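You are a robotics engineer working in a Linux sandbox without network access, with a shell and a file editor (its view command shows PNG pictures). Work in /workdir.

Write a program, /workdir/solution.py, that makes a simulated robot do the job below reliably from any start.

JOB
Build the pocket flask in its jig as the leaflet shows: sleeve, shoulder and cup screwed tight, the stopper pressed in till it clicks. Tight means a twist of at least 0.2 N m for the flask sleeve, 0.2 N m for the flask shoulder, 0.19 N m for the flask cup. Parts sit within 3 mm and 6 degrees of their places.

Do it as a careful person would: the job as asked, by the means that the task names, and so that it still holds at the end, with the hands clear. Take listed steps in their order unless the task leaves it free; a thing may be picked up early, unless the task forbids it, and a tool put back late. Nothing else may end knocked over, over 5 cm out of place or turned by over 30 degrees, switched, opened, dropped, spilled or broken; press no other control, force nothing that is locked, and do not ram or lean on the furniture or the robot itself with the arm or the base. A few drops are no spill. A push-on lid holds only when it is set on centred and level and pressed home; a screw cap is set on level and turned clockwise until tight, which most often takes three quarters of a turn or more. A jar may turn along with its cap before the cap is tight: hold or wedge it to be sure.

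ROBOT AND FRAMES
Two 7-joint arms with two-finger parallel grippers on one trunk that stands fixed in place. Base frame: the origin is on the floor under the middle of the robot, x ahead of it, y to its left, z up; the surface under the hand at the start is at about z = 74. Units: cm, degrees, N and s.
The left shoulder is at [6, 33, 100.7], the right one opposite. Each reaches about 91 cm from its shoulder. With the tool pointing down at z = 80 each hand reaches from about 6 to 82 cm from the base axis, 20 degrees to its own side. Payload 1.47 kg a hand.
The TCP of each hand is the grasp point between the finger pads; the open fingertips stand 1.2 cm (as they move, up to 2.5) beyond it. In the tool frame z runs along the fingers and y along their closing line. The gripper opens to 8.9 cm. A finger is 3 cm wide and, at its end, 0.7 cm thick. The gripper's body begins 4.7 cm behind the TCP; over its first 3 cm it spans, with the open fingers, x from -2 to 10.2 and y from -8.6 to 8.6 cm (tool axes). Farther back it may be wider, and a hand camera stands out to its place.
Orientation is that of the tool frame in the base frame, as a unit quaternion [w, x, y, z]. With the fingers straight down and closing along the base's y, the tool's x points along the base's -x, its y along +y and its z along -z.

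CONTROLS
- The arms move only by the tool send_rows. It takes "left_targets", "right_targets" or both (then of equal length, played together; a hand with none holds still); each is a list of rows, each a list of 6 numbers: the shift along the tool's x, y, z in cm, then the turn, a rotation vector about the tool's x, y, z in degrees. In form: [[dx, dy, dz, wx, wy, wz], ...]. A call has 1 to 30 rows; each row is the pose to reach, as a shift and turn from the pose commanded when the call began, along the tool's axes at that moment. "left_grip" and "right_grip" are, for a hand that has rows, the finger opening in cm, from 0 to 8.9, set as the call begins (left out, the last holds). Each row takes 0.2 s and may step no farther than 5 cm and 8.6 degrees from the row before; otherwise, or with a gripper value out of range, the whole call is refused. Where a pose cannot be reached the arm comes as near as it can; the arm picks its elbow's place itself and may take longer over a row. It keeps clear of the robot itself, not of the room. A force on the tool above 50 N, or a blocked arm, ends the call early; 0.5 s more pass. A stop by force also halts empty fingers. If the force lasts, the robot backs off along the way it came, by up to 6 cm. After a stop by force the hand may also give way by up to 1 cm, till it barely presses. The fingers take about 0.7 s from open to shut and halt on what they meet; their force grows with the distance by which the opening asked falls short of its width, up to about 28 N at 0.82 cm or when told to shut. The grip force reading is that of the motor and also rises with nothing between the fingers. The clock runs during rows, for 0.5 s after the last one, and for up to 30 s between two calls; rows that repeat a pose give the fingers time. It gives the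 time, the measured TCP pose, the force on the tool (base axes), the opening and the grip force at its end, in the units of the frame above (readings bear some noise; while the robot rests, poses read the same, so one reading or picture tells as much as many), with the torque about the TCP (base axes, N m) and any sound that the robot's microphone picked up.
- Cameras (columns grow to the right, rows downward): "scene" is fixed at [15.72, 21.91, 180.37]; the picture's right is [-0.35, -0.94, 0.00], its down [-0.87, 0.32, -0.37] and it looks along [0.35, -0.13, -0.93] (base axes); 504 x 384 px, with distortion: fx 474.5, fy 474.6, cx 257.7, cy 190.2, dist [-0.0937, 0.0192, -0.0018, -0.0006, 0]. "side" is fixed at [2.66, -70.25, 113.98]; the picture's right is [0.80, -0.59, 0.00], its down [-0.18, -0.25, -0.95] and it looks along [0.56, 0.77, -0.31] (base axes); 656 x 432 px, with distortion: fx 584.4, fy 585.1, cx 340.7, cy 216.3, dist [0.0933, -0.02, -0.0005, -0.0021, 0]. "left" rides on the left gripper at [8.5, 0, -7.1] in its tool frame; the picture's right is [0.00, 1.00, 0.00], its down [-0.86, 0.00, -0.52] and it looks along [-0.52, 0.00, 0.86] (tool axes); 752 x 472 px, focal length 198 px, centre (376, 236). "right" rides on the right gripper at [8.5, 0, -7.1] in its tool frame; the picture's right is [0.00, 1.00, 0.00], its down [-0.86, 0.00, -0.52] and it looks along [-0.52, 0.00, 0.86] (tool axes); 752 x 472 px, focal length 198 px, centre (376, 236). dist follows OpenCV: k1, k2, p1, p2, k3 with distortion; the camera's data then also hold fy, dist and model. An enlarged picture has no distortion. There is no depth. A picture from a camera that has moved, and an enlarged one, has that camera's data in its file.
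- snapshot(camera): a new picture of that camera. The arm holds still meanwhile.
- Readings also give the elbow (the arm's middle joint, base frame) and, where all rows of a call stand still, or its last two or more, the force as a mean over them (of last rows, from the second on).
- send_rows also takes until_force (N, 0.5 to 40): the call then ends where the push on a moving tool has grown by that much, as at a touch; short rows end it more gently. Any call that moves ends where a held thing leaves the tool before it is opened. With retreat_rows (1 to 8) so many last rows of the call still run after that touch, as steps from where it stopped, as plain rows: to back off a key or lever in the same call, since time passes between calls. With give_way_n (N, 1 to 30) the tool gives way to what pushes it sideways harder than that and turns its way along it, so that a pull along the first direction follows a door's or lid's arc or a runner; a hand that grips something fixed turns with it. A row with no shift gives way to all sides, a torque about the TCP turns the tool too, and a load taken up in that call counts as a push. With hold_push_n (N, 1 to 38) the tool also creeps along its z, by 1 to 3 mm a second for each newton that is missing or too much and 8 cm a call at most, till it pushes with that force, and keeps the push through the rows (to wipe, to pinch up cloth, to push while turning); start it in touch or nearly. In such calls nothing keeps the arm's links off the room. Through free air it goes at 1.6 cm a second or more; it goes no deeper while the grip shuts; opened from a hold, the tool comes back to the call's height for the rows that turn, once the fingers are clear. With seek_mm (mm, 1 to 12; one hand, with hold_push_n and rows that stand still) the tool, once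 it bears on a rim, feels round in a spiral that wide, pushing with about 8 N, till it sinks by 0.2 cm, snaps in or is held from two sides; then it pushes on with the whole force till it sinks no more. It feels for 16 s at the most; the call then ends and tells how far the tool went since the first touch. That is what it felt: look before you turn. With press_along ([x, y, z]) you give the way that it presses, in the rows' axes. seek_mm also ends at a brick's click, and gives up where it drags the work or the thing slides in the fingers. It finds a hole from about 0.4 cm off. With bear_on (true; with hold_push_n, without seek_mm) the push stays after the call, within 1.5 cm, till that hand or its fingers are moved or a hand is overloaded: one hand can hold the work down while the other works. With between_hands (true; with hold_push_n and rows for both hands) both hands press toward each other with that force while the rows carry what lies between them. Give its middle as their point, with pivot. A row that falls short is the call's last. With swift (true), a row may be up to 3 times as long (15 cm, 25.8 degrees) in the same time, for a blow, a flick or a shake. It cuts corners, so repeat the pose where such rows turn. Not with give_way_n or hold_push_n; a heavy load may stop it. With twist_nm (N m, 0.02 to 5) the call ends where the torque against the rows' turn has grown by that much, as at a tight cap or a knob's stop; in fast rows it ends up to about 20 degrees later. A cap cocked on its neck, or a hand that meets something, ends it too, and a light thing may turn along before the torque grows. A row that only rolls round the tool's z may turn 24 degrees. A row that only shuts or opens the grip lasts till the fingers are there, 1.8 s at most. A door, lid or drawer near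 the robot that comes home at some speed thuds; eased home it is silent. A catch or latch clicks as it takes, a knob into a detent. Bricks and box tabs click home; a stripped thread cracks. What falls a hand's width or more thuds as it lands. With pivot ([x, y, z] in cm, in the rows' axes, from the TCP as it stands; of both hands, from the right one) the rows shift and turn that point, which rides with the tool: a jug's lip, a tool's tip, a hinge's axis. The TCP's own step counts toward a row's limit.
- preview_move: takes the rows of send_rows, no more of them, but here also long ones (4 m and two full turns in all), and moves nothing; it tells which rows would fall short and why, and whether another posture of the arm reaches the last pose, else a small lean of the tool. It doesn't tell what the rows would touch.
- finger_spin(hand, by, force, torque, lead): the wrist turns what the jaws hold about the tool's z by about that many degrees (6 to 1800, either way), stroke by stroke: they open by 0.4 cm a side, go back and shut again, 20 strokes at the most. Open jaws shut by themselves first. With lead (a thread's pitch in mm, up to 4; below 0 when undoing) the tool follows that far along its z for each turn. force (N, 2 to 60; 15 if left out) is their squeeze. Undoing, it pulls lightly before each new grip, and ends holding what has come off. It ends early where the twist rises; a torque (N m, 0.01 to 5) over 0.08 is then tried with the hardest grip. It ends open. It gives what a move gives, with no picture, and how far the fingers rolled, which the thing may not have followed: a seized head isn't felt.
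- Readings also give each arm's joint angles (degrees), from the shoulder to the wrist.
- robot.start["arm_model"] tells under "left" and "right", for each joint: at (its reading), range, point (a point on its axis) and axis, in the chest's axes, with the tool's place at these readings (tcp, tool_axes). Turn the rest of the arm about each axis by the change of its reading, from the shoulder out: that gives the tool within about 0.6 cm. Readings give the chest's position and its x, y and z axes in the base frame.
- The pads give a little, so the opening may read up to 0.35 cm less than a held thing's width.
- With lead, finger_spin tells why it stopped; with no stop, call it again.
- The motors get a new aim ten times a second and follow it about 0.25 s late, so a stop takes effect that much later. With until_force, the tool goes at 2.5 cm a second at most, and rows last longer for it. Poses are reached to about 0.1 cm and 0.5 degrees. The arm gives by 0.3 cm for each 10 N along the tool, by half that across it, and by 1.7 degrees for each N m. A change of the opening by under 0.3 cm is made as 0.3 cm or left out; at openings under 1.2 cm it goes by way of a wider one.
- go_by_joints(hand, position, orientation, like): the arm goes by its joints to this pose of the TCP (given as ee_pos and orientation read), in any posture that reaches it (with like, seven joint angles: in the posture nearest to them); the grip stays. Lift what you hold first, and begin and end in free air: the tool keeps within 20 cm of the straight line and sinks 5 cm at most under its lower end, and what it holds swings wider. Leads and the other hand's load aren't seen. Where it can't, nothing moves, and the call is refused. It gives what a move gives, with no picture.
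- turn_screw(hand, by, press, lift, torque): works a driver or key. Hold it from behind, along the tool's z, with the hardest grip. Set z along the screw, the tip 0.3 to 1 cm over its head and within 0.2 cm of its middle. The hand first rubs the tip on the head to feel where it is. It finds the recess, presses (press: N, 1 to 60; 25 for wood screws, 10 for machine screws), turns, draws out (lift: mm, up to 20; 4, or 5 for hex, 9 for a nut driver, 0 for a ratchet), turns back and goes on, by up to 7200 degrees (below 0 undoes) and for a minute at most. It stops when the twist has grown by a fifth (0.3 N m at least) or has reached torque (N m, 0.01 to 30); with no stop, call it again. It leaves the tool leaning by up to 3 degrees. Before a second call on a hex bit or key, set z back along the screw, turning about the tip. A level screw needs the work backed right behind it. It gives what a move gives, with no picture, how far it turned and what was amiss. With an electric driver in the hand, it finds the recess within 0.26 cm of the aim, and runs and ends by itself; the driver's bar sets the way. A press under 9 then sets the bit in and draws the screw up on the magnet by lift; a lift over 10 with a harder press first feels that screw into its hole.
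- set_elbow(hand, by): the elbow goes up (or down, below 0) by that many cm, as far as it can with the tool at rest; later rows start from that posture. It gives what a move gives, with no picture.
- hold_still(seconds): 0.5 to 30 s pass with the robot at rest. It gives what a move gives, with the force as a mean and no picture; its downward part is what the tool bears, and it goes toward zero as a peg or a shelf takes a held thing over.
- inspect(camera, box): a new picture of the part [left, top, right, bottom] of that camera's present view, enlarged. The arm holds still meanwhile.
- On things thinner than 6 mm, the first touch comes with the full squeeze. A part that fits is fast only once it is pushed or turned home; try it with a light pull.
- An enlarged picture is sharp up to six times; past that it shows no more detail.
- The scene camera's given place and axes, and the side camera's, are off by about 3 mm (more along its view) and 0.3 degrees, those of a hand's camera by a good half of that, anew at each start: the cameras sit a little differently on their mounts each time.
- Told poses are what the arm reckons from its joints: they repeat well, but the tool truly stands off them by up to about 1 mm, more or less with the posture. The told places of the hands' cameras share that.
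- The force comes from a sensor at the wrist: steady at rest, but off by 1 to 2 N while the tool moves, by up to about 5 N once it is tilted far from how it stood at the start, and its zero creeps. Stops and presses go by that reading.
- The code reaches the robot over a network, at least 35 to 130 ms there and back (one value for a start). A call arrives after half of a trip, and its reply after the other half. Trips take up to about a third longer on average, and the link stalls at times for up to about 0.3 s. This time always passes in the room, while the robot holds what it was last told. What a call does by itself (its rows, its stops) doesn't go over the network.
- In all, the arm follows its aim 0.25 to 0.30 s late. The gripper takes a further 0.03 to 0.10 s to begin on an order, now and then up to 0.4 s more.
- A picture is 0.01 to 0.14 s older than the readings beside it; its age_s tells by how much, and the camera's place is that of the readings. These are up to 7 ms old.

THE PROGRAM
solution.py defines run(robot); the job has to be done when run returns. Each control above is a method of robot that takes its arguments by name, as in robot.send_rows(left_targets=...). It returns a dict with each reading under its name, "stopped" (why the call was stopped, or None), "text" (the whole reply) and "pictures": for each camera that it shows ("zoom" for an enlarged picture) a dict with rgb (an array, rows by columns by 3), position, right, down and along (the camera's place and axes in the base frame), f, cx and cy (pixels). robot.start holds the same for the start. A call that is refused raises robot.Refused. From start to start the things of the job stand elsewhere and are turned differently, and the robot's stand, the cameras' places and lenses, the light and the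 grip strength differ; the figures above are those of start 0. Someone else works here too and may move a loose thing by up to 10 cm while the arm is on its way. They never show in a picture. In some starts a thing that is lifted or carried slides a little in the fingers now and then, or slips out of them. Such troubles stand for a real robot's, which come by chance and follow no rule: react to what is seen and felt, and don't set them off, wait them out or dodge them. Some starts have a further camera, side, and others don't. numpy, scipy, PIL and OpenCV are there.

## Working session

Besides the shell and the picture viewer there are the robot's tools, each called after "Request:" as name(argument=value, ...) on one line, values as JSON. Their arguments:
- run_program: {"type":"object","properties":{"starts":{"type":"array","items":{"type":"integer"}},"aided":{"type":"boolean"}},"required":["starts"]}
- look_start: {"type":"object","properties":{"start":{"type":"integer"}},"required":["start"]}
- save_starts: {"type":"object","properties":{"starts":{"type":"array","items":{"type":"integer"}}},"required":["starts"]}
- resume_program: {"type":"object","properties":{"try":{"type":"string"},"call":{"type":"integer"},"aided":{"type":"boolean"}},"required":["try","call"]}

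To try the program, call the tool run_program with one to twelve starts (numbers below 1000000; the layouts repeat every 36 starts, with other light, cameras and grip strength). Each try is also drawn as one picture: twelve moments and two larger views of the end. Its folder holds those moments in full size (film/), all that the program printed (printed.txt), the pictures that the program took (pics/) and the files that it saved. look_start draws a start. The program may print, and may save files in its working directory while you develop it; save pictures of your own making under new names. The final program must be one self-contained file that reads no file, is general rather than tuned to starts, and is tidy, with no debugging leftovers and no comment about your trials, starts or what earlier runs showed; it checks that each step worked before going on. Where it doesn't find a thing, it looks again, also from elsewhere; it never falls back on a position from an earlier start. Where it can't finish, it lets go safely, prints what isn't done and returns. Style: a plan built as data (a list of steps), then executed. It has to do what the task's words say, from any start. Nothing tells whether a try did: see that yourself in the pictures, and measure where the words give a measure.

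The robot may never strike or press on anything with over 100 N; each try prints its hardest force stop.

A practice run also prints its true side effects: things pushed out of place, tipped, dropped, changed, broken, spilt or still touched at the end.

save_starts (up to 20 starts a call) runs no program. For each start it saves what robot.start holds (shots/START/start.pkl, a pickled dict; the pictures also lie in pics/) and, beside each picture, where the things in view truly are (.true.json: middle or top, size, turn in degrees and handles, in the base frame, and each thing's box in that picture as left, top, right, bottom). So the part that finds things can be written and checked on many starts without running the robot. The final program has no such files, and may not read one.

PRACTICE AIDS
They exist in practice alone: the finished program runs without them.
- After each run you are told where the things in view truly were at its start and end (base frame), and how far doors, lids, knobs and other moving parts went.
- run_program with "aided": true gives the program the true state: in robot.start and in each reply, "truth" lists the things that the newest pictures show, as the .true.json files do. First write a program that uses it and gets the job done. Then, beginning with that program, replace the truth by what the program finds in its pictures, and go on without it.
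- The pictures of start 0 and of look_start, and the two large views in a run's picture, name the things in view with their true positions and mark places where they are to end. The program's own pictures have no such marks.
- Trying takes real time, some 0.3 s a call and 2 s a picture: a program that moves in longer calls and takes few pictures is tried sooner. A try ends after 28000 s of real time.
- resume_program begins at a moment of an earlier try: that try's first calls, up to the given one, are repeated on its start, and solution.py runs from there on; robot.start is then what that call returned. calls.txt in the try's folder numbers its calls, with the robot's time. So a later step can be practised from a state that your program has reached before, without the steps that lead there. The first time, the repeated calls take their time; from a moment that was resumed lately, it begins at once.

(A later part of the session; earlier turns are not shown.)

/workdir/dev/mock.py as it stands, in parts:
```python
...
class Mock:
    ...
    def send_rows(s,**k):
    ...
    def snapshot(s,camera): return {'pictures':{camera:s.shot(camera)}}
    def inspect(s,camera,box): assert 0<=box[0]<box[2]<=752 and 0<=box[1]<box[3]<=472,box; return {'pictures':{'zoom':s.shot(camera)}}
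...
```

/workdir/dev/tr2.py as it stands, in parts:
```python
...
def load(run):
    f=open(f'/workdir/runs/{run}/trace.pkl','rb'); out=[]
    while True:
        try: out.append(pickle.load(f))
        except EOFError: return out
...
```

View /workdir/m.png

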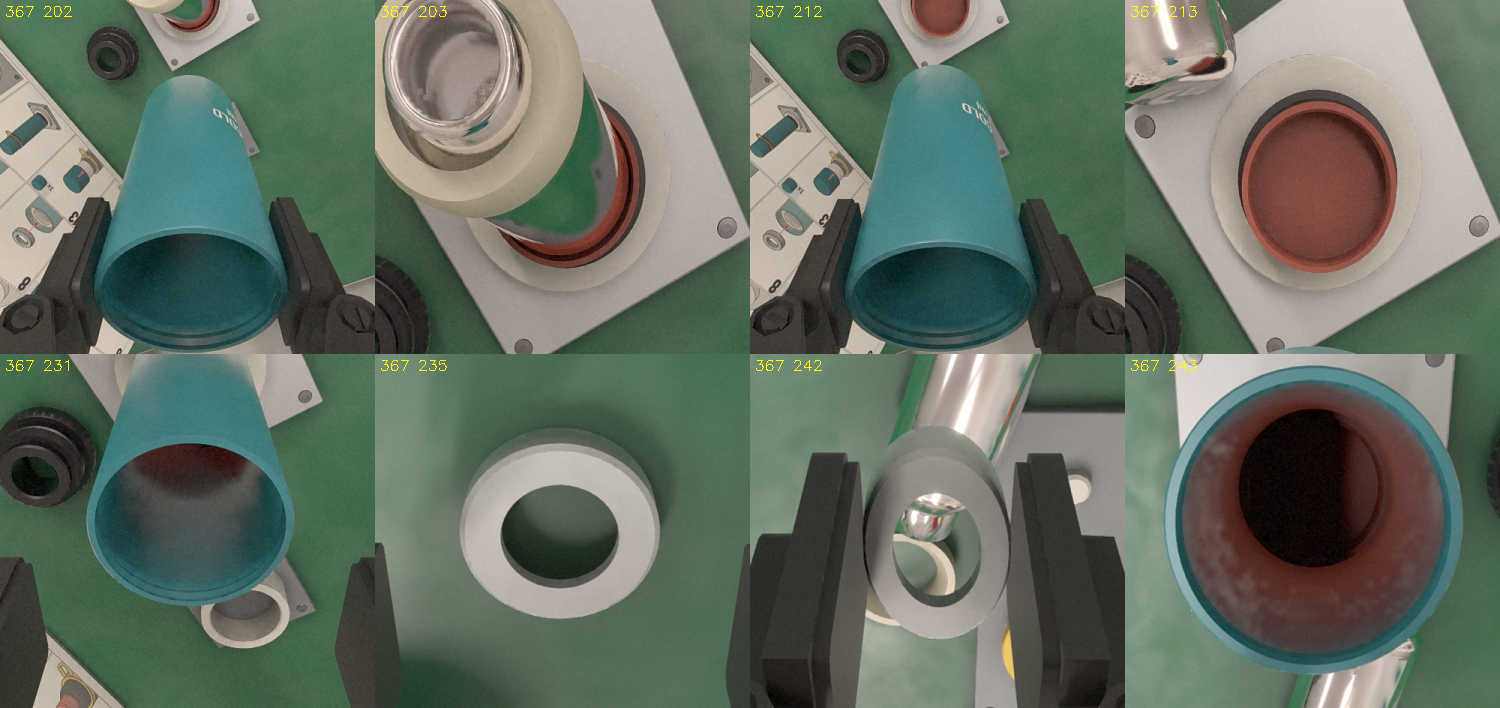

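```bash
cd /workdir; cat src/d_bench.py src/f_arm.py
```

```text
# ---------------------------------------------------------------- room for the hand

LEAFLET_SLOPE, LEAFLET_HEIGHT = np.radians(58), 27.0
PLATE = 0.8                 # the thickness of the plates under the jig and the stands
CELL = 0.2                  # the bench is mapped in cells of this size, as far as the arms reach
CELLS = np.stack(np.meshgrid(np.arange(22, 98, CELL), np.arange(-62, 74, CELL), BENCH, indexing="ij"), -1)[:, :, 0]


def box_points(low, high, gap):
    """Points along the twelve edges of a box."""
    points = []
    for corner in product(*zip(low, high)):
        for k in np.flatnonzero(corner == low):
            count = int((high[k] - low[k]) / gap) + 2
            points.append(corner + np.outer(np.linspace(0, high[k] - low[k], count), np.eye(3)[k]))
    return np.concatenate(points)


@cache
def hand_balls(opening):
    """The hand, its camera and the wrist as rows of x, y, z and radius in the tool frame."""
    boxes = list(hand_boxes(opening)) + [np.array([(6.9, -1.3, -9.5), (10.2, 1.3, -6.4)])]
    edges = np.concatenate([box_points(low, high, 0.8 if high[2] > 0 else 3.0) for low, high in boxes])
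    edges = np.unique(edges.round(2), axis=0)
    round_ones = [(6.5, 0, -9.8, 0.9), (4.5, 0, -11.3, 0.9), (0, 0, -15, 5), (0, 0, -20, 5.5), (0, 0, -24.7, 7.5)]
    return np.r_[np.c_[edges, np.zeros(len(edges))], round_ones]


def load_balls(shape, grasp):
    """A held part, in the same form."""
    heights = np.linspace(0, shape.height, int(shape.height / 3) + 2)
    points = grasp([shape.radius * outward + z * Z for outward in compass(12) for z in heights])
    return np.c_[points, np.zeros(len(points))]


@dataclass
class Bench:
    """What is known to stand where."""
    things: dict = field(default_factory=dict)      # shape: pose
    wall: float = np.inf    # y of the wall on the left
    rack: float = -np.inf   # y at which the tall things on the right begin
    leaflet: tuple = ((999, -1), (999, 1))      # x and y of the two ends of its foot
    back: float = np.inf    # x at which the tall things beside it begin
    front: float = -np.inf      # x of the bench's front edge
    flat: np.ndarray = None     # over CELLS: how far it is to the plates and to other low things
    shunned: tuple = ()     # stances from which taking a part went wrong

    @property
    def middle(self):
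        return self.things[JIG].p[1] if JIG in self.things else 0.0

    @property
    def stack(self):
        """The jig and what stands on it."""
        return [shape for shape in self.things if self.on_jig(shape)]

    @property
    def top(self):
        return max(shape.top(self.things[shape]) for shape in self.stack)

    def on_jig(self, shape):
        return {shape, JIG} <= self.things.keys() and np.linalg.norm((self.things[shape].p - self.things[JIG].p)[:2]) < 3.5

    def having(self, things):
        """The bench as it would be with these things at these poses."""
        return replace(self, things={**self.things, **things})

    def without(self, part):
        return replace(self, things={shape: pose for shape, pose in self.things.items() if shape is not part})

    def stands(self, part):
        return part in self.things and self.things[part].axis[2] > 0.7

    def near(self, point, without):
        """The parts that could hide what is at this point."""
        return [(shape, pose) for shape, pose in self.things.items() if shape in PARTS and shape is not without
                and shape.distance(pose.inverse(point)) < 8]

    def within(self, arm, stance):
        """Whether the hand stays on its own side of the bench, so that the other arm is out of its way."""
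        return (arm.sign * (stance.pose([[0, 0, 0], [0, 0, -17]])[:, 1] - self.middle)).min() > -9

    def from_plates(self, points):
        return sample(self.flat, (points[..., 1::-1] - CELLS[0, 0, 1::-1]) / CELL) if self.flat is not None else np.inf

    def room(self, poses, balls, skip=(), doubt=0.0):
        """For each tool pose, the least distance of the balls from all things but those to skip.

        With doubt, the loose things count as if they might have been moved that far."""
        points = np.array([pose(balls[:, :3]) for pose in poses])
        x, y, z = points[..., 0], points[..., 1], points[..., 2] - BENCH
        behind, radii = balls[:, 2] < -3, balls[:, 3]     # only the fingers may touch the bench
        over_screws = np.interp(z - PLATE, [-1, 0, 0.05, 0.6, 0.9, 100], [-6, 0, 0.3, 0.5, 1.8, 200])   # fingers sink as they shut
        feet, ends = np.transpose(self.leaflet)
        before = (np.interp(y, ends, feet) - x) * np.sin(LEAFLET_SLOPE) + z * np.cos(LEAFLET_SLOPE)
        beside = np.maximum(ends[0] - y, y - ends[1]) - 2
        gaps = [self.wall - 1 - y, np.maximum(y - self.rack, z - 21),
                np.maximum(np.minimum(np.maximum(before, beside), self.back - 1 - x), z - LEAFLET_HEIGHT),
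                np.where(behind, 2 * (z - np.minimum(radii, 4.5) - 0.3) + radii, np.inf),
                np.maximum(self.from_plates(points), np.where(behind, 2 * (z - 2 * PLATE), over_screws))]
        for shape, pose in self.things.items():
            if shape not in skip:
                gap = shape.distance(pose.inverse(points))
                if doubt and shape in PARTS and not self.on_jig(shape):
                    gap = np.maximum(gap - doubt, points[..., 2] - shape.top(pose))
                gaps.append(gap)
        return (np.min(gaps, axis=0) - radii).min(1)


# ---------------------------------------------------------------- the arms

UPPER_ARM, FOREARM, WRIST_OFFSET, TOOL_LENGTH = 29.77, 35.12, 7.6, 24.7
STRETCH = 64.3              # the wrist's farthest distance from the shoulder
ELBOW_UP = [0, -15, 0, 120, 0, 75, -90]     # a posture of the joints that is far from all their stops


class Chain:
    """An arm's joints, to foresee where its elbow goes."""

    def __init__(self, model, chest):
        self.at, self.range = np.array(model["at"]), np.array(model["range"])
        self.points, self.axes = np.array(model["point"]) + chest, unit(np.array(model["axis"]))
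        self.tool = Pose(np.array(model["tcp"]) + chest, Rotation.from_matrix(np.transpose(model["tool_axes"])).as_matrix())

    def forward(self, joints):
        """The tool's pose, the joints' places and the Jacobian, in which a radian counts as 20 cm."""
        link, points, axes = Pose(np.zeros(3)), [], []
        for point, axis, angle in zip(self.points, self.axes, joints - self.at):
            points.append(link(point))
            axes.append(link.R @ axis)
            link = link @ Pose(np.zeros(3)).turned(axis * angle, point)
        tool, points, axes = link @ self.tool, np.array(points), np.array(axes)
        return tool, points, np.c_[np.cross(axes, tool.p - points), 20 * axes].T

    def track(self, joints, pose):
        """The joints after they have followed the tool to a pose nearby with the least motion."""
        for _ in range(20):
            tool, _, jacobian = self.forward(joints)
            miss = np.r_[pose.p - tool.p, 20 * cv2.Rodrigues(pose.R @ tool.R.T)[0].ravel()]
            if np.linalg.norm(miss) < 0.02:
                break
            step = np.degrees(jacobian.T @ np.linalg.solve(jacobian @ jacobian.T + np.eye(6), miss))
            joints = joints + step / max(1, np.abs(step).max() / 6)
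        return joints

    def swings(self, joints):
        """Other postures for the same tool pose, with the elbow swung to either side."""
        tool, _, jacobian = self.forward(joints)
        for sign in (1, -1):
            swung, way = joints, sign * np.linalg.svd(jacobian)[2][-1]
            for _ in range(7):
                swung = self.track(swung + 14 * way, tool)
                free = np.linalg.svd(self.forward(swung)[2])[2][-1]
                way = free * np.sign(free @ way)
                yield swung


class Arm:
    def __init__(self, robot, side):
        self.robot, self.side = robot, side
        self.sign = 1 if side == "left" else -1
        self.chain = Chain(robot.start["arm_model"][side], robot.start["chest position"])
        self.shoulder = self.chain.points[0]
        self.outermost = abs(self.shoulder[1]) + 2 if side == "left" else np.inf    # for elbow and wrist
        self.mount, self.axis = CAMERA_AT, None     # the camera in the tool frame; the jig as this arm finds it
        self.reading, self.heard = robot.start, ""
        self.aim = self.pose        # the pose last commanded, from which rows are counted

    def read(self, name):
        return self.reading[f"{self.side}_{name}"]

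    @property
    def pose(self):
        w, x, y, z = self.read("orientation")
        return Pose(np.array(self.read("ee_pos")), Rotation.from_quat([x, y, z, w]).as_matrix())

    @property
    def opening(self):
        return self.read("gripper_width")

    @property
    def force(self):
        return np.array(self.reading.get(self.side + "_mean force", self.read("force")))

    @property
    def stance(self):
        """The commanded pose, with its yaw counted as the last joint stands."""
        yaw = heading(self.aim.R[:, 1]) - 90
        tilt = np.degrees(np.arctan2(self.aim.R[2, 0], -self.aim.R[2, 2]))
        middle = heading(self.aim.p - self.shoulder) + 180 + self.sign * self.read("joint angles")[6]
        return Stance(self.aim.p, middle + wrap(yaw - middle), tilt)

    def unwound(self, stance):
        """The same stance with the yaw that the last joint reaches without passing its stop."""
        middle = heading(stance.p - self.shoulder) + 180
        return Stance(stance.p, middle + wrap(stance.yaw - middle), stance.tilt)

    def posture(self, pose):
        """With the elbow up: the wrist as seen from the shoulder, and the way of the forearm."""
        knuckle = forearm = pose.p - TOOL_LENGTH * pose.axis - self.shoulder
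        for _ in range(3):
            wrist = knuckle - WRIST_OFFSET * unit(forearm - (forearm @ pose.axis) * pose.axis)
            length, way = np.linalg.norm(wrist), unit(wrist)
            cosine = (FOREARM ** 2 + length ** 2 - UPPER_ARM ** 2) / (2 * FOREARM * length)
            bend = np.arccos(np.clip(cosine, -1, 1)) + np.radians(12.4)
            forearm = way * np.cos(bend) - unit(Z - way[2] * way) * np.sin(bend)
        return wrist, forearm

    def strain(self, stance):
        """How near the arm comes to a limit of its joints: 0 at ease, 1 or more where it cannot stand so."""
        wrist, forearm = self.posture(stance.pose)
        local = stance.pose.R.T @ forearm
        level_twist = wrap(stance.yaw - heading(stance.p - self.shoulder) - 180)
        twist = level_twist + wrap(heading(local) - level_twist)
        length = np.linalg.norm(wrist)
        return max(0, 1 + (length - STRETCH) / 2.5, 1 + (23 - length) / 5,
                   1 + (max(abs(twist), abs(level_twist)) - 160) / 30, 1 + (abs(twist - level_twist) - 75) / 30,
                   1 + (20 - angle_between(local, Z)) / 15,
                   1 + (self.sign * (wrist + self.shoulder)[1] - self.outermost - 1.5) / 4)

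    def drawn_in(self, stance, limit):
        """The stance, brought toward the shoulder if the wrist would be farther away than the limit."""
        wrist, _ = self.posture(stance.pose)
        excess = np.hypot(*wrist[:2]) - np.sqrt(max(limit ** 2 - wrist[2] ** 2, 0))
        return stance.shifted(-max(excess, 0) * unit(wrist * [1, 1, 0]))

    def ask(self, control, **arguments):
        try:
            reply = getattr(self.robot, control)(**arguments)
        except self.robot.Refused as refusal:
            raise Trouble(str(refusal)) from None
        self.heard += str(reply.get("heard") or "")
        return reply

    def call(self, control, **arguments):
        """Runs a control that leaves the tool at rest."""
        self.reading = self.ask(control, hand=self.side, **arguments)
        self.aim = self.pose

    def take_posture(self, joints, pose=None):
        """Sets the arm to the posture nearest to these joint angles, with the tool at this pose or where it is."""
        pose = pose or self.pose
        x, y, z, w = Rotation.from_matrix(pose.R).as_quat().tolist()
        with suppress(Trouble):
            self.call("go_by_joints", position=pose.p.tolist(), orientation=[w, x, y, z], like=joints)

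    def send(self, poses, grip=None, **options):
        """Plays poses as rows; returns why the call was stopped, if it was."""
        steps = [self.aim.inverse @ pose for pose in poses]
        options[self.side + "_targets"] = [
            np.r_[step.p, Rotation.from_matrix(step.R).as_rotvec(degrees=True)].tolist() for step in steps]
        if grip is not None:
            options[self.side + "_grip"] = float(np.clip(grip, 0, 8.9))
        self.reading = self.ask("send_rows", **options)
        stopped = self.reading["stopped"]
        self.aim, now = poses[-1], self.pose
        astray = stopped or "hold_push_n" in options or np.linalg.norm(now.p - self.aim.p) > 0.3
        trust = 1.0 if astray else 0.25 if np.linalg.norm(self.force) < 3 else 0.0
        twist = Rotation.from_matrix(now.R @ self.aim.R.T).as_rotvec(degrees=True)
        self.aim = Pose(self.aim.p + trust * (now.p - self.aim.p), turn(trust * twist) @ self.aim.R)
        return stopped

    def line(self, *stops, step=3.6, start=None):
        """Stances in even steps through the stops, from the start or from where the tool stands."""
        stances = [start or self.stance]
        for stop in stops:
            last = np.r_[stances[-1].p, stances[-1].yaw, stances[-1].tilt]
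            way = np.r_[stop.p, stop.yaw, stop.tilt] - last
            count = int(np.ceil(max(np.linalg.norm(way[:3]) / step, np.linalg.norm(way[3:]) / 7.5)))
            stances += [Stance(s[:3], *s[3:]) for s in last + np.outer(np.arange(1, count + 1), way) / max(count, 1)]
        return stances[1:] or stances

    def unease(self, joints, poses):
        """Along a way from this posture: 1 or more with the elbow far out, a joint near its stop or two joints in line."""
        worst = []
        for pose in poses:
            joints = self.chain.track(joints, pose)
            elbow, wrist = self.chain.forward(joints)[1][3:5] - self.shoulder
            aside = abs(unit(np.cross(wrist, Z)) @ elbow)
            margin = np.minimum(joints - self.chain.range[:, 0], self.chain.range[:, 1] - joints).min()
            outward = self.sign * (elbow + self.shoulder)[1] - self.outermost
            worst.append(max(aside / 12, 1 + outward / 3, 1 + (8 - margin) / 30, 1 + (12 - abs(joints[5])) / 20,
                             1 + (35 - np.hypot(joints[1], abs(joints[2]) - 90)) / 30))
        return np.array(worst)

    def ease_elbow(self, poses):
        """Swings the elbow if the way ahead calls for it; tells how many of the poses are then safe to play."""
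        joints = np.array(self.read("joint angles"))
        unease = self.unease(joints, poses)
        if unease.max() > 1:
            ways = [(self.unease(swung, [self.aim] + poses), swung) for swung in self.chain.swings(joints)]
            eased, swung = min(ways, key=lambda way: np.maximum(way[0], 0.7).mean() + 3 * max(way[0][:6].max(), 1))
            if np.maximum(eased, 1).mean() < np.maximum(unease, 1).mean() - 0.002 or eased.max() < 1:
                self.take_posture(swung.tolist())
                unease = self.unease(np.array(self.read("joint angles")), poses)
        return max(3, int(np.argmax(np.r_[unease > max(1, unease[0]), True])))

    def follow(self, stances, grip=None, ease=False, **options):
        """Goes through the stances and comes to rest."""
        poses = [stance.pose for stance in stances]
        while poses:
            count = self.ease_elbow(poses[:28]) if ease else 28
            now, poses = poses[:count], poses[count:]
            stopped = self.send(now + now[-1:] * 2, grip, **options)
            if stopped:
                raise Trouble(stopped)

    def move(self, *stops, step=3.6):
        """Goes straight through stances nearby, turning the short way round."""
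        yaw = self.stance.yaw
        self.follow(self.line(*(replace(stop, yaw=yaw + wrap(stop.yaw - yaw)) for stop in stops), step=step))

    def feel(self, goal, force=3.0, step=0.25):
        """Goes slowly to the goal, allowing for how the tool stands off its aim; tells whether it touched."""
        way = goal - self.pose.p
        count = int(np.clip(np.ceil(np.linalg.norm(way) / step), 1, 28))
        poses = [self.aim.shifted(way * (k + 1) / count) for k in range(count)]
        return bool(self.send(poses + poses[-1:] * 2, until_force=force))

    def bear(self, force, rows, **options):
        """Presses straight down and then rests where that has brought the tool."""
        if not self.send([self.aim] * rows, hold_push_n=force, press_along=(self.aim.R.T @ -Z).tolist(), **options):
            self.take_posture(self.read("joint angles"))

    def grip(self, opening):
        self.send([self.aim] * 4, opening)

    def look(self, point=None, radius=None):
        """A picture from the hand's camera: all it sees, or enlarged round a ball at this point."""
        if point is None:
            shot = self.ask("snapshot", camera=self.side)["pictures"][self.side]
        else:
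            local = CAMERA_AXES @ (self.pose.inverse(point) - CAMERA_AT)
            stretch = np.linalg.norm(local) / local[2]
            half = np.clip(FOCAL * radius * stretch / local[2], 40, 235) * MIDDLE / MIDDLE[1]
            middle = np.clip(MIDDLE + FOCAL * local[:2] / local[2], half, 2 * MIDDLE - half)
            box = [int(v) for v in np.r_[middle - half, middle + half]]
            shot = self.ask("inspect", camera=self.side, box=box)["pictures"]["zoom"]
        return Picture(shot, self.pose.p, self.opening, self.mount)
```

```bash
cd /workdir; cat src/g_ways.py; cat dev/res2.py; cat dev/e8.py; cat dev/build.sh; cat dev/final.sh
```

```text
# ---------------------------------------------------------------- choosing how to take and set a part

SIGHT = 5.5                 # how far the hand stands aside so that its camera sees what is under it
NEVER = 100.0               # the cost of a stance that cannot be taken


@cache
def fallen_hold(part, lean):
    """Where the fingertips go on a short part that is to be rolled over, as (ahead, up), and how well they hold there.

    Their pads have to bear on its widest band while their corners keep off the bench, before and after."""
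    across, _, along = turn(-lean * Y).T * [[1], [1], [-1]]
    tips = grid((X, 2, 0.05), (Z, 5, 0.05))
    widest = [z for r, z in part.section if r > part.radius - 0.05]
    beyond = tips[:, None] - np.outer(np.linspace(min(widest), max(widest), 9), Z)
    inside = np.min([beyond @ along, 2.5 - beyond @ along, 1.5 - np.abs(beyond @ across)], axis=0)
    corners = tips + np.array([1.5 * across, -1.5 * across])[:, None]
    off_end = corners[..., 2] if abs(lean) < 90 else part.height - corners[..., 2]
    off_side = part.radius - np.sign(lean) * corners[..., 0] + 2 * (part.flat and abs(lean) > 90)
    hold = np.sqrt(np.clip(inside / 0.8, 0, 1)).mean(1) * (np.minimum(off_end, off_side).min(0) > 0.15)
    return tips[hold.argmax(), ::2], hold.max()


@dataclass(eq=False)
class Step:
    part: Shape
    mark: Shape             # what it is centred on
    seat: float             # height of its underside over the bench when it is home
    hold: float             # height on it at which the fingers take it
    twist: float = 0.0      # it is screwed on this tight
    pressed: bool = False   # it is pressed in till it clicks
    early: float = 0.0      # it is let go, or meets its thread, this far above its seat
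    soft: bool = False      # it squashes in the grip and slides out at a touch
    wall: float = 0.0       # it is taken by its wall, so that it stays round; the fingers then stand this far apart
    slack: float = 1.0      # how many times the usual doubt there is in its place as a picture gives it
    way_round: float = None  # heading of its x axis, where that matters
    sure: tuple = (-22, 30)  # the leans of the hand with which it is seen and held well enough to be fitted
    fallen: bool = False    # it is short and has to be rolled over
    endwise: float = 0.0    # it lies and is taken by its ends, with the hand turned by so much from its axis

    @property
    def width(self):
        return self.part.height if self.endwise else self.wall or 2 * self.part.radius

    @property
    def gap(self):
        """The opening with which the fingers come down round the part."""
        return self.width + (2.8 if self.endwise else 1.6)

    @property
    def offset(self):
        """How far the middle between the fingers lies from the part's axis."""
        return self.wall and self.part.radius - self.wall / 2

    @property
    def squeeze(self):
        """How much narrower than its width the fingers are set."""
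        return 1.4 if self.soft else 0.9

    def as_found(self, pose):
        """The pose to go by for a part found on the jig: a hard one rights itself in the grip."""
        return pose if self.soft else Pose(pose.p, upright(pose))

    def stance(self, pose, yaw, lean):
        """Where the hand stands to hold the part at this pose; lean is its tilt when the part is upright."""
        if self.endwise:
            stance, radius = Stance(self.part.middle(pose), yaw, lean), self.part.radius
            return stance.shifted((min(2.2 - radius, radius - 0.9) - tip_reach(self.width)) * stance.pose.axis)
        toward_camera = turn(yaw * Z) @ -X
        stance = Stance(np.zeros(3), yaw, wrap(lean + np.degrees(np.arctan2(-pose.axis @ toward_camera, pose.axis[2]))))
        if self.part.long:
            ahead, height, beyond = 0.0, self.hold, 0.8
        elif self.fallen:
            (ahead, height), beyond = fallen_hold(self.part, round(lean))[0], 0.0
        else:
            slope = np.sin(np.radians(lean))    # a low part goes near the pads' lower corner
            ahead, height, beyond = 2.1 * slope * (self.part.height < 2), self.hold + 1.25 * abs(slope), 0.0
        tips = pose([0, 0, height]) + ahead * np.cross(pose.axis, stance.pose.R[:, 1])
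        return stance.shifted(tips + stance.pose.R @ [0, self.offset, beyond - tip_reach(self.width)])

    def leans(self, pose):
        """The leans with which the part may be taken from this pose."""
        if pose.axis[2] > 0.7 or self.endwise:
            return [0, 8, -8, 15, -15, 22, -22, 30]
        if self.part.long:
            return [sign * lean for sign in (1, -1) for lean in range(45, 121, 10)]
        if lies(pose):
            return [-89, -75, -62, -41, -34, 48, 55, 62, 75, 89]
        return [180, 165, 155, 147, 140, -135, -125, -116]

    def yaws(self, pose, lean, level=0.7):
        """The yaws at which the fingers close on the part as meant; all, if it stands at least so level."""
        if abs(pose.axis[2]) < level:
            return np.array([heading(pose.axis) + (self.endwise or 180 * (lean > 0))])
        return np.arange(0, 360, 10.0)


@dataclass
class Way:
    """One way to carry a part from where it is to a goal."""
    cost: float
    step: Step = None
    arm: Arm = None
    lean: float = 0.0
    pick_yaw: float = 0.0
    put_yaw: float = 0.0
    goal: Pose = None


def aside(stance, shift=SIGHT):
    """The stance, moved so that the camera is nearer to being over where the fingers were."""
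    return stance.shifted(turn(stance.yaw * Z) @ X * shift)


def stance_costs(bench, arm, stances, opening, skip, lift):
    """What it costs to work at each of these stances and to rise from it by lift."""
    strain = np.array([max(arm.strain(Stance(stance.p + rise * Z, stance.yaw, share * stance.tilt))
                           for rise, share in [(0, 1), (lift, 1)] + [(lift, 0.5)] * int(abs(stance.tilt) > 45))
                       if bench.within(arm, stance) and -70 < stance.tilt < 86 else 1 for stance in stances])
    costs, able = np.full(len(stances), NEVER), [stances[k] for k in np.flatnonzero(strain < 1)]
    if able:
        room = bench.room([stance.pose for stance in able], hand_balls(opening), skip)
        failures = np.array([sum(np.linalg.norm(stance.p - other.p) < 2 and abs(wrap(stance.yaw - other.yaw, 180)) < 25
                                 for other in bench.shunned) for stance in able])
        costs[strain < 1] = 6 * np.maximum(1.3 - room, 0) ** 2 + 2 * failures + NEVER * (room < 0.05)
    return costs + 2 * strain ** 2


def pick_costs(bench, arm, step, pose, lean):
    """The yaws at which the part may be taken from this pose, and what each costs."""
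    yaws = step.yaws(pose, lean)
    picks = [step.stance(pose, yaw, lean) for yaw in yaws]
    costs = stance_costs(bench, arm, picks, step.gap, bench.stack if bench.on_jig(step.part) else [step.part], 5)
    costs += [8 * abs(pick.pose.R[:, 1] @ pose.axis) + 0.01 * np.linalg.norm(pose.p - arm.shoulder) for pick in picks]
    if step.fallen:
        costs += np.interp(fallen_hold(step.part, lean)[1], [0.1, 0.2, 0.6], [20, 2, 0])
    if step.way_round is not None:
        costs += NEVER * (np.abs(wrap(yaws - heading(pose.R[:, 0]), 180)) > 35)
    return yaws, costs


def choose_way(bench, arms, step, goals, skip=(), lift=5.0, sure=(-180, 180)):
    """The best way to bring the part to one of the goals; it costs NEVER if there is none."""
    pose, best = bench.things[step.part], Way(NEVER)
    rate = 0.08 if bench.stands(step.part) else 0.02    # the cost of a degree of tilt
    for arm, lean in product(arms, step.leans(pose)):
        yaws, first = pick_costs(bench, arm, step, pose, lean)
        first += [rate * abs(step.stance(pose, yaw, lean).tilt) + 5 * (not sure[0] <= lean <= sure[1]) for yaw in yaws]
        ends = [(yaw, goal) for goal in goals for yaw in step.yaws(goal, lean, level=0.99)]
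        if first.min() >= best.cost or not ends:
            continue
        puts = [step.stance(goal, yaw, lean) for yaw, goal in ends]
        second = stance_costs(bench, arm, puts, step.gap - 0.6, [step.part, *skip], lift) + [rate * abs(put.tilt) for put in puts]
        turned = wrap(np.array([put.yaw for put in puts]) - yaws[:, None])
        costs = first[:, None] + second + 0.002 * np.abs(turned)
        if step.way_round is not None:
            costs += NEVER * (np.abs(wrap(turned + heading(pose.R[:, 0]) - step.way_round)) > 5)
        i, j = np.unravel_index(costs.argmin(), costs.shape)
        if costs[i, j] < best.cost:
            best = Way(costs[i, j], step, arm, lean, yaws[i], *ends[j])
    return best


def way_home(bench, arms, step):
    goal = Pose(bench.things[JIG]([0, 0, step.seat]))
    return choose_way(bench, arms, step, [goal], bench.stack, bench.top + 1.7 - goal.p[2], step.sure)


def easiest(bench, arms, stances, opening, skip=(), extra=0.0):
    """The cost, the arm and the stance that are the least trouble."""
    costs = np.array([stance_costs(bench, arm, stances, opening, skip, 0) + extra for arm in arms])
    i, j = np.unravel_index(costs.argmin(), costs.shape)
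    return costs[i, j], arms[i], stances[j]


def easiest_view(bench, arms, point, side=None):
    """The same for a look at a point from above, with the camera toward the given side of it."""
    views = list(product(range(0, 360, 15), (0, -15, -30, 20), (7, 11), (0, SIGHT, -SIGHT)))
    extra = np.array([abs(tilt) / 15 + (above - 7) / 4 + abs(shift) / 3
                      + (side is not None and (wrap(yaw + 180 - heading(side)) / 20) ** 2)
                      for yaw, tilt, above, shift in views])
    stances = [aside(Stance(point + above * Z, yaw, tilt), shift) for yaw, tilt, above, shift in views]
    return easiest(bench, arms, stances, 8.9, extra=np.minimum(extra, NEVER / 2))


def free_spots(bench, arms, part, here, radius, count=5):
    """A few bare places near here, within easy reach, where a part may be put that takes up this radius."""
    jig = bench.things[JIG].p
    places = jig + grid((X, 19, 2), (Y, 42, 2))
    free = np.min([shape.distance(pose.inverse(places + Z)) for shape, pose in bench.things.items() if shape is not part]
                  + [bench.from_plates(places[None])[0], np.linalg.norm(places - jig, axis=1) - 11,
                     bench.wall - 10 - places[:, 1], places[:, 0] - bench.front], axis=0)
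    reach = np.min([np.linalg.norm((places - arm.shoulder)[:, :2], axis=1) for arm in arms], axis=0)
    cost = (np.maximum(radius + 3 - free, 0) + 0.03 * np.linalg.norm(places - here, axis=1)
            + 0.3 * np.maximum(np.abs(reach - 50) - 7, 0) + NEVER * (free < radius + 0.7))
    spots = []
    for k in np.argsort(cost):
        if len(spots) < count and all(np.linalg.norm(places[k] - spot) > 7 for spot in spots):
            spots.append(places[k])
    return spots


def way_to_right(bench, arms, step):
    """A way to stand a part up on the bench, or to let it go so that it topples upright, else to bring it nearer to that."""
    part, pose, best = step.part, bench.things[step.part], Way(NEVER)
    # each stage: what is added to the cost, the part's tilt, the height it is let go at, the leans it is taken with next
    if part.long:
        stages = [(0, 0, 0, ()), (3, 90, 0, (55,))]
    elif lies(pose):
        stages = [(0, 0, 0, ()), (1.5, 24, 0, ()), (12, part.lying, 0, (75,))]
    elif part.flat:
        stages = [(0, 67, 1.0, ()), (1, 67, 2.0, ()), (2, 67, 2.9, ()), (12, 180, 0, (140,))]
    else:
        stages = [(0, part.lying, 0, (75,)), (12, 180, 0, (147, -125))]
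    for extra, tilt, height, leans in stages:
        if best.cost < extra + 2:
            break
        goals = []
        for spot in free_spots(bench, arms, part, part.spot(pose), np.hypot(part.radius, part.height / 2 * bool(tilt)), 12):
            arm = min(arms, key=lambda arm: np.linalg.norm(arm.shoulder - spot))
            for swing in [55] if part.long or tilt % 180 == 0 else range(0, 360, 15):
                goal = resting(part, spot + height * Z, heading(spot - arm.shoulder) - swing * arm.sign, tilt)
                if min([pick_costs(bench, arm, step, goal, lean)[1].min() for lean in leans], default=0) < 4:
                    goals.append(goal)
        grips = [replace(step, hold=share * part.height) for share in (0.5, 0.2, 0.8)] if part.long and tilt else [step]
        if step.fallen and lies(pose) and tilt == part.lying:
            grips += [replace(step, hold=part.height / 2, fallen=False, endwise=side) for side in (90, -90)]
        for grip in grips:
            way = choose_way(bench, arms, grip, goals)
            way.cost += extra + 0.1 * abs(grip.hold - part.height / 2)
            best = min(best, way, key=lambda way: way.cost)
    return best


def spots_beside(bench, arms, part, margin=0.0):
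    """Poses on the bench to which a part that stands may be moved."""
    pose = bench.things[part]
    return [Pose(spot, upright(pose)) for spot in free_spots(bench, arms, part, pose.p, part.radius + margin)]


def way_in_time(bench, arms, step, before):
    """The way home as it will be once the steps before are done, or a way to move the part now if that is easier."""
    later = bench.having({done.part: Pose(bench.things[JIG]([0, 0, done.seat])) for done in before})
    home = replace(way_home(later, arms, step), arm=None)
    if home.cost < 4:
        return home
    goals = [goal for goal in spots_beside(bench, arms, step.part)
             if way_home(later.having({step.part: goal}), arms, step).cost < 4]
    way = choose_way(bench, arms, replace(step, hold=0.3) if step.part is SPRING else step, goals)
    return way if way.cost + 2 < home.cost else home


def in_the_way(bench, part, steps, plan_way):
    """The step of the neighbour without which plan_way(bench) would be much easier, or None."""
    middle = part.middle(bench.things[part])
    costs = [(plan_way(bench.without(step.part)).cost, step) for step in steps
             if step.part is not part and bench.stands(step.part)
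             and step.part.distance(bench.things[step.part].inverse(middle)) < 10]
    cost, step = min(costs, key=lambda entry: entry[0], default=(NEVER, None))
    return step if cost + 4 < plan_way(bench).cost else None


def way_back(bench, arm, step, pose):
    """A way to set a part that is held at this pose down on the bench, upright, lying or on its head as it is."""
    part, now, ways = step.part, arm.stance, []
    lean = now.tilt - step.stance(pose, now.yaw, 0).tilt
    for spot in free_spots(bench, [arm], part, pose.p, np.hypot(part.radius, part.height / 2 * lies(pose))):
        goal = resting(part, spot, heading(pose.axis), part.lying if lies(pose) else 180 * (pose.axis[2] < 0))
        cost, _, stance = easiest(bench, [arm], [step.stance(goal, yaw, lean) for yaw in step.yaws(goal, lean)], step.gap - 0.4)
        ways.append(Way(cost, step, arm, lean, now.yaw, stance.yaw, goal))
    return min(ways, key=lambda way: way.cost)


# usage: res2.py RUN CALL -> preamble that lets a resumed program build a Builder as it was
import sys,glob,pickle,numpy as np
from tr2 import load
run,call=sys.argv[1],int(sys.argv[2]); T=load(run)
truth={}
for n,name,k,d in T[:call+1]:
    for t in d.get('truth') or []: truth[t['name']]={a:t[a] for a in('centre','yaw','tilt','foot_top_z')}
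fs=sorted(glob.glob(f'/workdir/runs/{run}/k*jig_calibrate.pkl'))[:4]; cal={}
for side,pair in(('right',fs[:2]),('left',fs[2:])):
    A=[];b=[]
    for f in pair:
        _,pic,N=pickle.load(open(f,'rb')); A.append(np.c_[[1,0,0],[0,1,0],-pic['tool'][1]]); b.append(N[0][1]-[0,0,74]); R=N[0][2]
    x=np.linalg.lstsq(np.vstack(A),np.concatenate(b),rcond=None)[0]; cal[side]=x.round(4).tolist()
print('ARM_MODEL=%r\nTRUTH=%r\nCAL=%r'%(T[0][3]['arm_model'],truth,cal))
print('''
def resumed(robot,built):
    r=_spy[0]=Spy(robot); r.start=dict(robot.start); r.start['arm_model']=ARM_MODEL; r.start.setdefault('pictures',{})
    s=Builder(r); J=np.r_[CAL['left'][:2],74]; s.bench=true_bench(dict(TRUTH),J); s.trusted=True; s.surveys=1
    s.arms[0].outermost=s.bench.wall-13.5
    for a in s.arms: a.axis=np.r_[CAL[a.side][:2],74]; a.mount=CAMERA_AT+CAL[a.side][2:]
    for st in PLAN[:built]: s.bench.things[st.part]=Pose(J+st.seat*Z); s.built.append(st.part)
    return s
def tru(s,name,tag=''):
    s.robot.snapshot(camera='scene'); t=s.robot.truth[name]; s.note('T',tag,(np.array(t['centre'])-s.jig.p).round(1),'tilt',t['tilt']); return t
''')
_read=read_bench
def read_bench(pics,known,wanted):
    keep('survey%03d'%_spy[0].n,pics,dict(_spy[0].truth)); bs=_read(pics,known,wanted); b=bs[0]; J=b.things[JIG].p
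    log('SURVEY',J[:2],'wall %.1f rack %.1f leaflet %.1f'%(b.wall-J[1],b.rack-J[1],b.leaflet[0][0]-J[0]),wanted.name,*[wanted.middle(x.things[wanted]).round(1) for x in bs])
    log('   ',*['%s%s%s'%(S.name.split()[-1][:5],S.middle(p).round(1),'' if p.axis[2]>.7 else p.axis.round(1)) for S,p in b.things.items() if S in PARTS and S not in known])
    return bs
_run=run
def run(robot):
    _spy[0]=Spy(robot); _run(_spy[0]); log('END')
#!/bin/bash
# usage: build.sh tail.py
cd /workdir; cat src/[a-y]_*.py dev/spy.py dev/hooks.py "$1" > solution.py; python3 -m py_compile solution.py
#!/bin/bash
# the clean program: no notes, no peeks
cd /workdir; python3 - <<'P'
import glob,re
parts=[open(f).read().strip('\n') for f in sorted(glob.glob('/workdir/src/[a-y]_*.py'))]
text='\n\n\n'.join(parts)+'\n'
text=''.join(l for l in text.splitlines(True) if not re.match(r'\s*self\.(note|peek)\(',l))
open('/workdir/solution.py','w').write(text)
P
python3 -m py_compile solution.py; python3 -m pyflakes solution.py 2>/dev/null; wc solution.py
```

```bash
cd /workdir; python - <<'E'
import json,glob,numpy as np
np.set_printoptions(precision=2,suppress=True)
for n in (174,178,180,186,195,202):
    f=glob.glob(f'/workdir/runs/059_start367/pics/{n:03d}_*.json')[0]
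    d=json.load(open(f))
    C=np.c_[d['right'],d['down'],d['along']]
    T=np.c_[[0,1,0],[-0.857,0,-0.516],[-0.516,0,0.857]]
    R=C@T.T
    p=np.array(d['position'])-R@[8.5,0,-7.1]
    print(n,'tcp',p,'x',R[:,0],'z',R[:,2], 'cam',d['position'])
E
sed -n 144,170p runs/059_start367/calls.txt | tr '\n' ';'
```

```text
174 tcp [56.34 13.86 94.37] x [ 0.64 -0.77  0.  ] z [-0. -0. -1.] cam [61.82, 7.36, 101.47]
178 tcp [59.12 52.6  83.89] x [ 0.01  1.   -0.  ] z [-0. -0. -1.] cam [59.17, 61.14, 90.95]
180 tcp [59.5  50.27 84.22] x [-0.08  0.99 -0.09] z [ 0.   -0.09 -1.  ] cam [58.77, 59.33, 90.55]
186 tcp [64.57 38.57 89.12] x [-0.01  0.09  1.  ] z [-0.17  0.98 -0.09] cam [65.67, 32.33, 98.21]
195 tcp [64.36 39.89 91.87] x [-0.5  -0.87 -0.  ] z [ 0. -0. -1.] cam [60.13, 32.5, 98.96]
202 tcp [ 59.05  18.75 105.47] x [-0.5  -0.87 -0.  ] z [ 0.  0. -1.] cam [54.78, 11.38, 112.55]
144 354.5 s inspect;145 360.4 s send_rows;146 365.6 s send_rows;147 365.7 s inspect;148 368.1 s send_rows;149 368.1 s inspect;150 369.9 s send_rows;151 372.9 s send_rows;152 374.7 s send_rows;153 376.3 s send_rows;154 380.2 s send_rows;155 380.3 s inspect;156 381.8 s send_rows;157 386.6 s send_rows;158 388.2 s send_rows;159 389.8 s send_rows;160 398.2 s send_rows;161 402.6 s send_rows;162 404.1 s send_rows;163 404.2 s inspect;164 411.4 s send_rows;165 414.2 s send_rows;166 415.8 s send_rows;167 417.4 s send_rows;168 420.3 s send_rows;169 420.3 s inspect;170 420.5 s inspect;
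```

```bash
cd /workdir; cat > solution.py <<'E'
import numpy as np
from scipy.spatial.transform import Rotation
def run(robot):
    def R(r):
        w,x,y,z=r['left_orientation']; return Rotation.from_quat([x,y,z,w]).as_matrix()
    def look(tag):
        r=robot.snapshot(camera='scene')
        try: robot.snapshot(camera='side')
        except Exception as e: pass
        print(tag,r['left_ee_pos'],r['left_elbow'],r['left_joint angles'],[(t['name'],t['centre'],t['tilt']) for t in r['truth'] if 'liner' in t['name'] or 'spacer' in t['name']])
        return r
    def move(r,d,n,**k):
        v=R(r).T@np.array(d,float)
        return robot.send_rows(left_targets=[[*(v*(i+1)/n),0,0,0] for i in range(n)],**k)
    r=look('over')
    move(r,[0,0,-2],4); r=look('down2')
    move(r,[0,0,-2.6],13,until_force=3); r=look('down4')
    move(r,[0,0,0],4,left_grip=7.2)
    move(r,np.array([0,0,2])-4*R(r)[:,2],3); r=look('back')
E
```

```text
(no output)
```

Request:
resume_program(try="059_start367", call=154, aided=true)

```text
start 367: the program crashed; ended at 380 s after 2 calls; force stops 0; side effects: flask sleeve is still touched; picture: runs/060_start367/film.png
truly, at the start (base frame, cm): flask foot middle [68.0, 24.0, 75.6], turned -84.0 degrees; foot spring middle [42.2, -6.8, 74.8], turned -61.0 degrees; liner cushion middle [45.5, 20.4, 75.1], turned 13.0 degrees; slim glass liner middle [53.0, -5.0, 80.2], turned 84.0 degrees; spacer ring middle [42.3, 35.1, 74.6], turned 137.0 degrees; neck seal middle [51.9, -15.5, 74.4], turned -79.0 degrees; carrying ring middle [62.5, -10.6, 76.3], turned -90.0 degrees; inner beaker middle [39.2, -15.7, 75.3], turned 127.0 degrees; flask sleeve middle [59.9, 45.9, 76.9], turned 95.0 degrees; flask shoulder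 middle [66.7, 14.5, 76.0], turned 78.0 degrees; flask stopper middle [75.0, -11.2, 75.3], turned -92.0 degrees; flask cup middle [50.2, -24.6, 76.0], turned 169.0 degrees; temperature probe middle [37.7, -36.4, 74.7], turned 0.0 degrees; temperature probe middle [45.7, -36.4, 74.7], turned 0.0 degrees; temperature probe middle [41.7, -37.6, 74.7], turned 0.0 degrees; temperature probe middle [49.7, -37.6, 74.7], turned 0.0 degrees
truly, at the end (base frame, cm): flask foot middle [56.5, 14.0, 76.8], turned -90.0 degrees; foot spring middle [56.5, 14.0, 77.6], turned -61.0 degrees; liner cushion middle [56.5, 14.0, 79.1], turned 12.0 degrees; slim glass liner middle [56.5, 14.0, 85.1], turned 85.0 degrees; spacer ring middle [56.5, 14.0, 89.3], turned 137.0 degrees; neck seal middle [51.9, -15.5, 74.4], turned -79.0 degrees; carrying ring middle [62.5, -10.6, 76.3], turned -90.0 degrees; inner beaker middle [39.2, -15.7, 75.3], turned 127.0 degrees; flask sleeve middle [64.5, 40.0, 84.6], turned -76.0 degrees; flask shoulder middle [66.7, 14.5, 76.0], turned 78.0 degrees; flask stopper middle [75.0, -11.2, 75.3], turned -92.0 degrees; flask cup middle [50.2, -24.6, 76.0], turned 169.0 degrees; leaflet middle [86.0, 24.4, 87.3], turned -88.0 degrees; test flask middle [64.5, -40.0, 83.9], turned -90.0 degrees; temperature probe middle [45.7, -36.4, 74.7], turned 0.0 degrees; temperature probe middle [49.7, -37.6, 74.7], turned 0.0 degrees
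Traceback (most recent call last):
  File "solution.py", line 15, in run
    r=look('over')
  File "solution.py", line 10, in look
    print(tag,r['left_ee_pos'],r['left_elbow'],r['left_joint angles'],[(t['name'],t['centre'],t['tilt']) for t in r['truth'] if 'liner' in t['name'] or 'spacer' in t['name']])
              ~^^^^^^^^^^^^^^^
KeyError: 'left_ee_pos'
```

```bash
cd /workdir; cp dev/solution_059.py solution.py; ls runs | tail -3; ls dev
```

```text
059_start370
059_start371
060_start367
a1.py
a2.py
a3.py
a4.py
base0.py
build.sh
c1.py
cal.py
cal2.py
col.py
e1.py
e10.py
e11.py
e12.py
e13.py
e14.py
e15.py
e16.py
e17.py
e18.py
e19.py
e2.py
e3.py
e4.py
e5.py
e6.py
e7.py
e8.py
e9.py
ed.py
ed_t.py
el.py
ends.py
err.py
final.sh
fit0.py
fit1.py
fs.py
fs2.py
g1.py
g2.py
h1.py
h2.py
hooks.py
j1.py
kin.py
l1.py
l2.py
lib.py
m1.py
m11.py
m12.py
m2.png
m2.py
m29.py
m3.py
mc.py
mc2.py
mock.py
mock_extra.py
mont.py
notes.py
ov.py
p1.py
pa.py
pic.py
prof.py
r1.py
r16.py
r2.py
r3.py
r4.py
r5.py
res.py
res2.py
rz.py
s1.py
s2.py
s3.py
s4.py
s5.py
sk.py
sk2.py
sl.py
solution_042.py
solution_052.py
solution_058.py
solution_059.py
spy.py
src_042
src_052
src_058
src_059
sv.py
t1.py
t2.py
t3.py
t4.py
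t5.py
t6.py
t7.py
t8.py
t9.py
tr.py
tr2.py
v1.py
v10.py
v11.py
v12.py
v13.py
v2.py
v3.py
v345.py
v4.py
v5.py
v6.py
v7.py
v8.py
v9.py
ws.py
x1.py
x2.py
x3.py
x4.py
x5.py
x6.py
zs.py
zz.py
```

```bash
cd /workdir; cat > solution.py <<'E'
import numpy as np
from scipy.spatial.transform import Rotation
def run(robot):
    def R(r):
        w,x,y,z=r['left_orientation']; return Rotation.from_quat([x,y,z,w]).as_matrix()
    def look(tag):
        r=robot.hold_still(seconds=0.5)
        s=robot.snapshot(camera='scene'); T=list(s['truth'])
        s=robot.inspect(camera='side',box=[150,60,560,330]); T+=list(s['truth'])
        print(tag,r['left_ee_pos'],r['left_orientation'],r['left_elbow'],r['left_joint angles'],[(t['name'],t['centre'],t['tilt']) for t in T if 'glass' in t['name'] or 'spacer' in t['name']])
        return r
    def move(r,d,n,**k):
        v=R(r).T@np.array(d,float)
        return robot.send_rows(left_targets=[[*map(float,v*(i+1)/n),0,0,0] for i in range(n)],**k)
    r=look('over')
    move(r,[0,0,-2],4); r=look('down2')
    move(r,[0,0,-2.6],13,until_force=3); r=look('down4')
    move(r,[0,0,0],4,left_grip=7.2)
    move(r,np.array([0,0,2])-4*R(r)[:,2],3); r=look('back')
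E
```

```text
(no output)
```

Request:
resume_program(try="059_start367", call=154, aided=true)

```text
start 367: the program ran to its end; ended at 393 s after 16 calls; force stops 0; side effects: flask sleeve is still touched; flask spacer is still touched; flask cushion does not stay where it was left; picture: runs/061_start367/film.png
truly, at the start (base frame, cm): flask foot middle [68.0, 24.0, 75.6], turned -84.0 degrees; foot spring middle [42.2, -6.8, 74.8], turned -61.0 degrees; liner cushion middle [45.5, 20.4, 75.1], turned 13.0 degrees; slim glass liner middle [53.0, -5.0, 80.2], turned 84.0 degrees; spacer ring middle [42.3, 35.1, 74.6], turned 137.0 degrees; neck seal middle [51.9, -15.5, 74.4], turned -79.0 degrees; carrying ring middle [62.5, -10.6, 76.3], turned -90.0 degrees; inner beaker middle [39.2, -15.7, 75.3], turned 127.0 degrees; flask sleeve middle [59.9, 45.9, 76.9], turned 95.0 degrees; flask shoulder middle [66.7, 14.5, 76.0], turned 78.0 degrees; flask stopper middle [75.0, -11.2, 75.3], turned -92.0 degrees; flask cup middle [50.2, -24.6, 76.0], turned 169.0 degrees; temperature probe middle [37.7, -36.4, 74.7], turned 0.0 degrees; temperature probe middle [45.7, -36.4, 74.7], turned 0.0 degrees; temperature probe middle [41.7, -37.6, 74.7], turned 0.0 degrees; temperature probe middle [49.7, -37.6, 74.7], turned 0.0 degrees
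truly, at the end (base frame, cm): flask foot middle [56.5, 14.0, 76.8], turned -90.0 degrees; liner cushion middle [56.4, 13.9, 79.2], turned 11.0 degrees; slim glass liner middle [56.6, 11.9, 85.2], turned 76.0 degrees; spacer ring middle [57.0, 10.5, 89.1], turned 129.0 degrees; neck seal middle [51.9, -15.5, 74.4], turned -79.0 degrees; carrying ring middle [62.5, -10.6, 76.3], turned -90.0 degrees; inner beaker middle [39.2, -15.7, 75.3], turned 127.0 degrees; flask sleeve middle [66.2, 38.0, 80.7], turned -112.0 degrees; flask shoulder middle [66.7, 14.5, 76.0], turned 78.0 degrees; flask stopper middle [75.0, -11.2, 75.3], turned -92.0 degrees; flask cup middle [50.2, -24.6, 76.0], turned 169.0 degrees; leaflet middle [86.0, 24.4, 87.3], turned -88.0 degrees; test flask middle [64.5, -40.0, 83.9], turned -90.0 degrees; temperature probe middle [45.7, -36.4, 74.7], turned 0.0 degrees; temperature probe middle [49.7, -37.6, 74.7], turned 0.0 degrees; temperature probe middle [41.7, -37.6, 74.7], turned 0.0 degrees
over [64.69, 38.6, 89.11] [-0.518, 0.474, 0.565, 0.434] [30.91, 19.21, 109.29] [34.0, 64.1, -27.8, 66.9, -48.2, 97.6, 125.4] [('slim glass liner', [56.5, 14.0, 85.1], 0), ('spacer ring', [56.5, 14.0, 89.3], 0), ('slim glass liner', [56.5, 14.0, 85.1], 0), ('spacer ring', [56.5, 14.0, 89.3], 0)]
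down2 [64.7, 38.63, 87.15] [-0.517, 0.474, 0.564, 0.435] [31.31, 19.18, 108.19] [33.5, 66.4, -27.4, 65.8, -47.5, 97.2, 126.5] [('slim glass liner', [56.2, 14.0, 85.1], 2), ('spacer ring', [56.3, 14.0, 89.4], 5), ('slim glass liner', [56.2, 14.0, 85.1], 1), ('spacer ring', [56.3, 14.0, 89.4], 5)]
down4 [65.51, 38.41, 86.54] [-0.502, 0.468, 0.578, 0.442] [31.69, 19.4, 107.18] [32.8, 68.3, -27.5, 62.6, -46.6, 96.9, 127.8] [('slim glass liner', [56.5, 13.9, 85.1], 2), ('spacer ring', [56.9, 13.9, 89.3], 10), ('slim glass liner', [56.5, 13.9, 85.1], 2), ('spacer ring', [56.9, 13.9, 89.3], 10)]
back [65.57, 34.57, 87.13] [-0.515, 0.474, 0.565, 0.437] [31.49, 18.38, 105.41] [34.4, 71.8, -27.1, 55.1, -45.6, 102.8, 123.8] [('slim glass liner', [56.6, 11.9, 85.2], 20), ('spacer ring', [57.0, 10.5, 89.1], 22), ('slim glass liner', [56.6, 11.9, 85.2], 20), ('spacer ring', [57.0, 10.5, 89.1], 22)]
```

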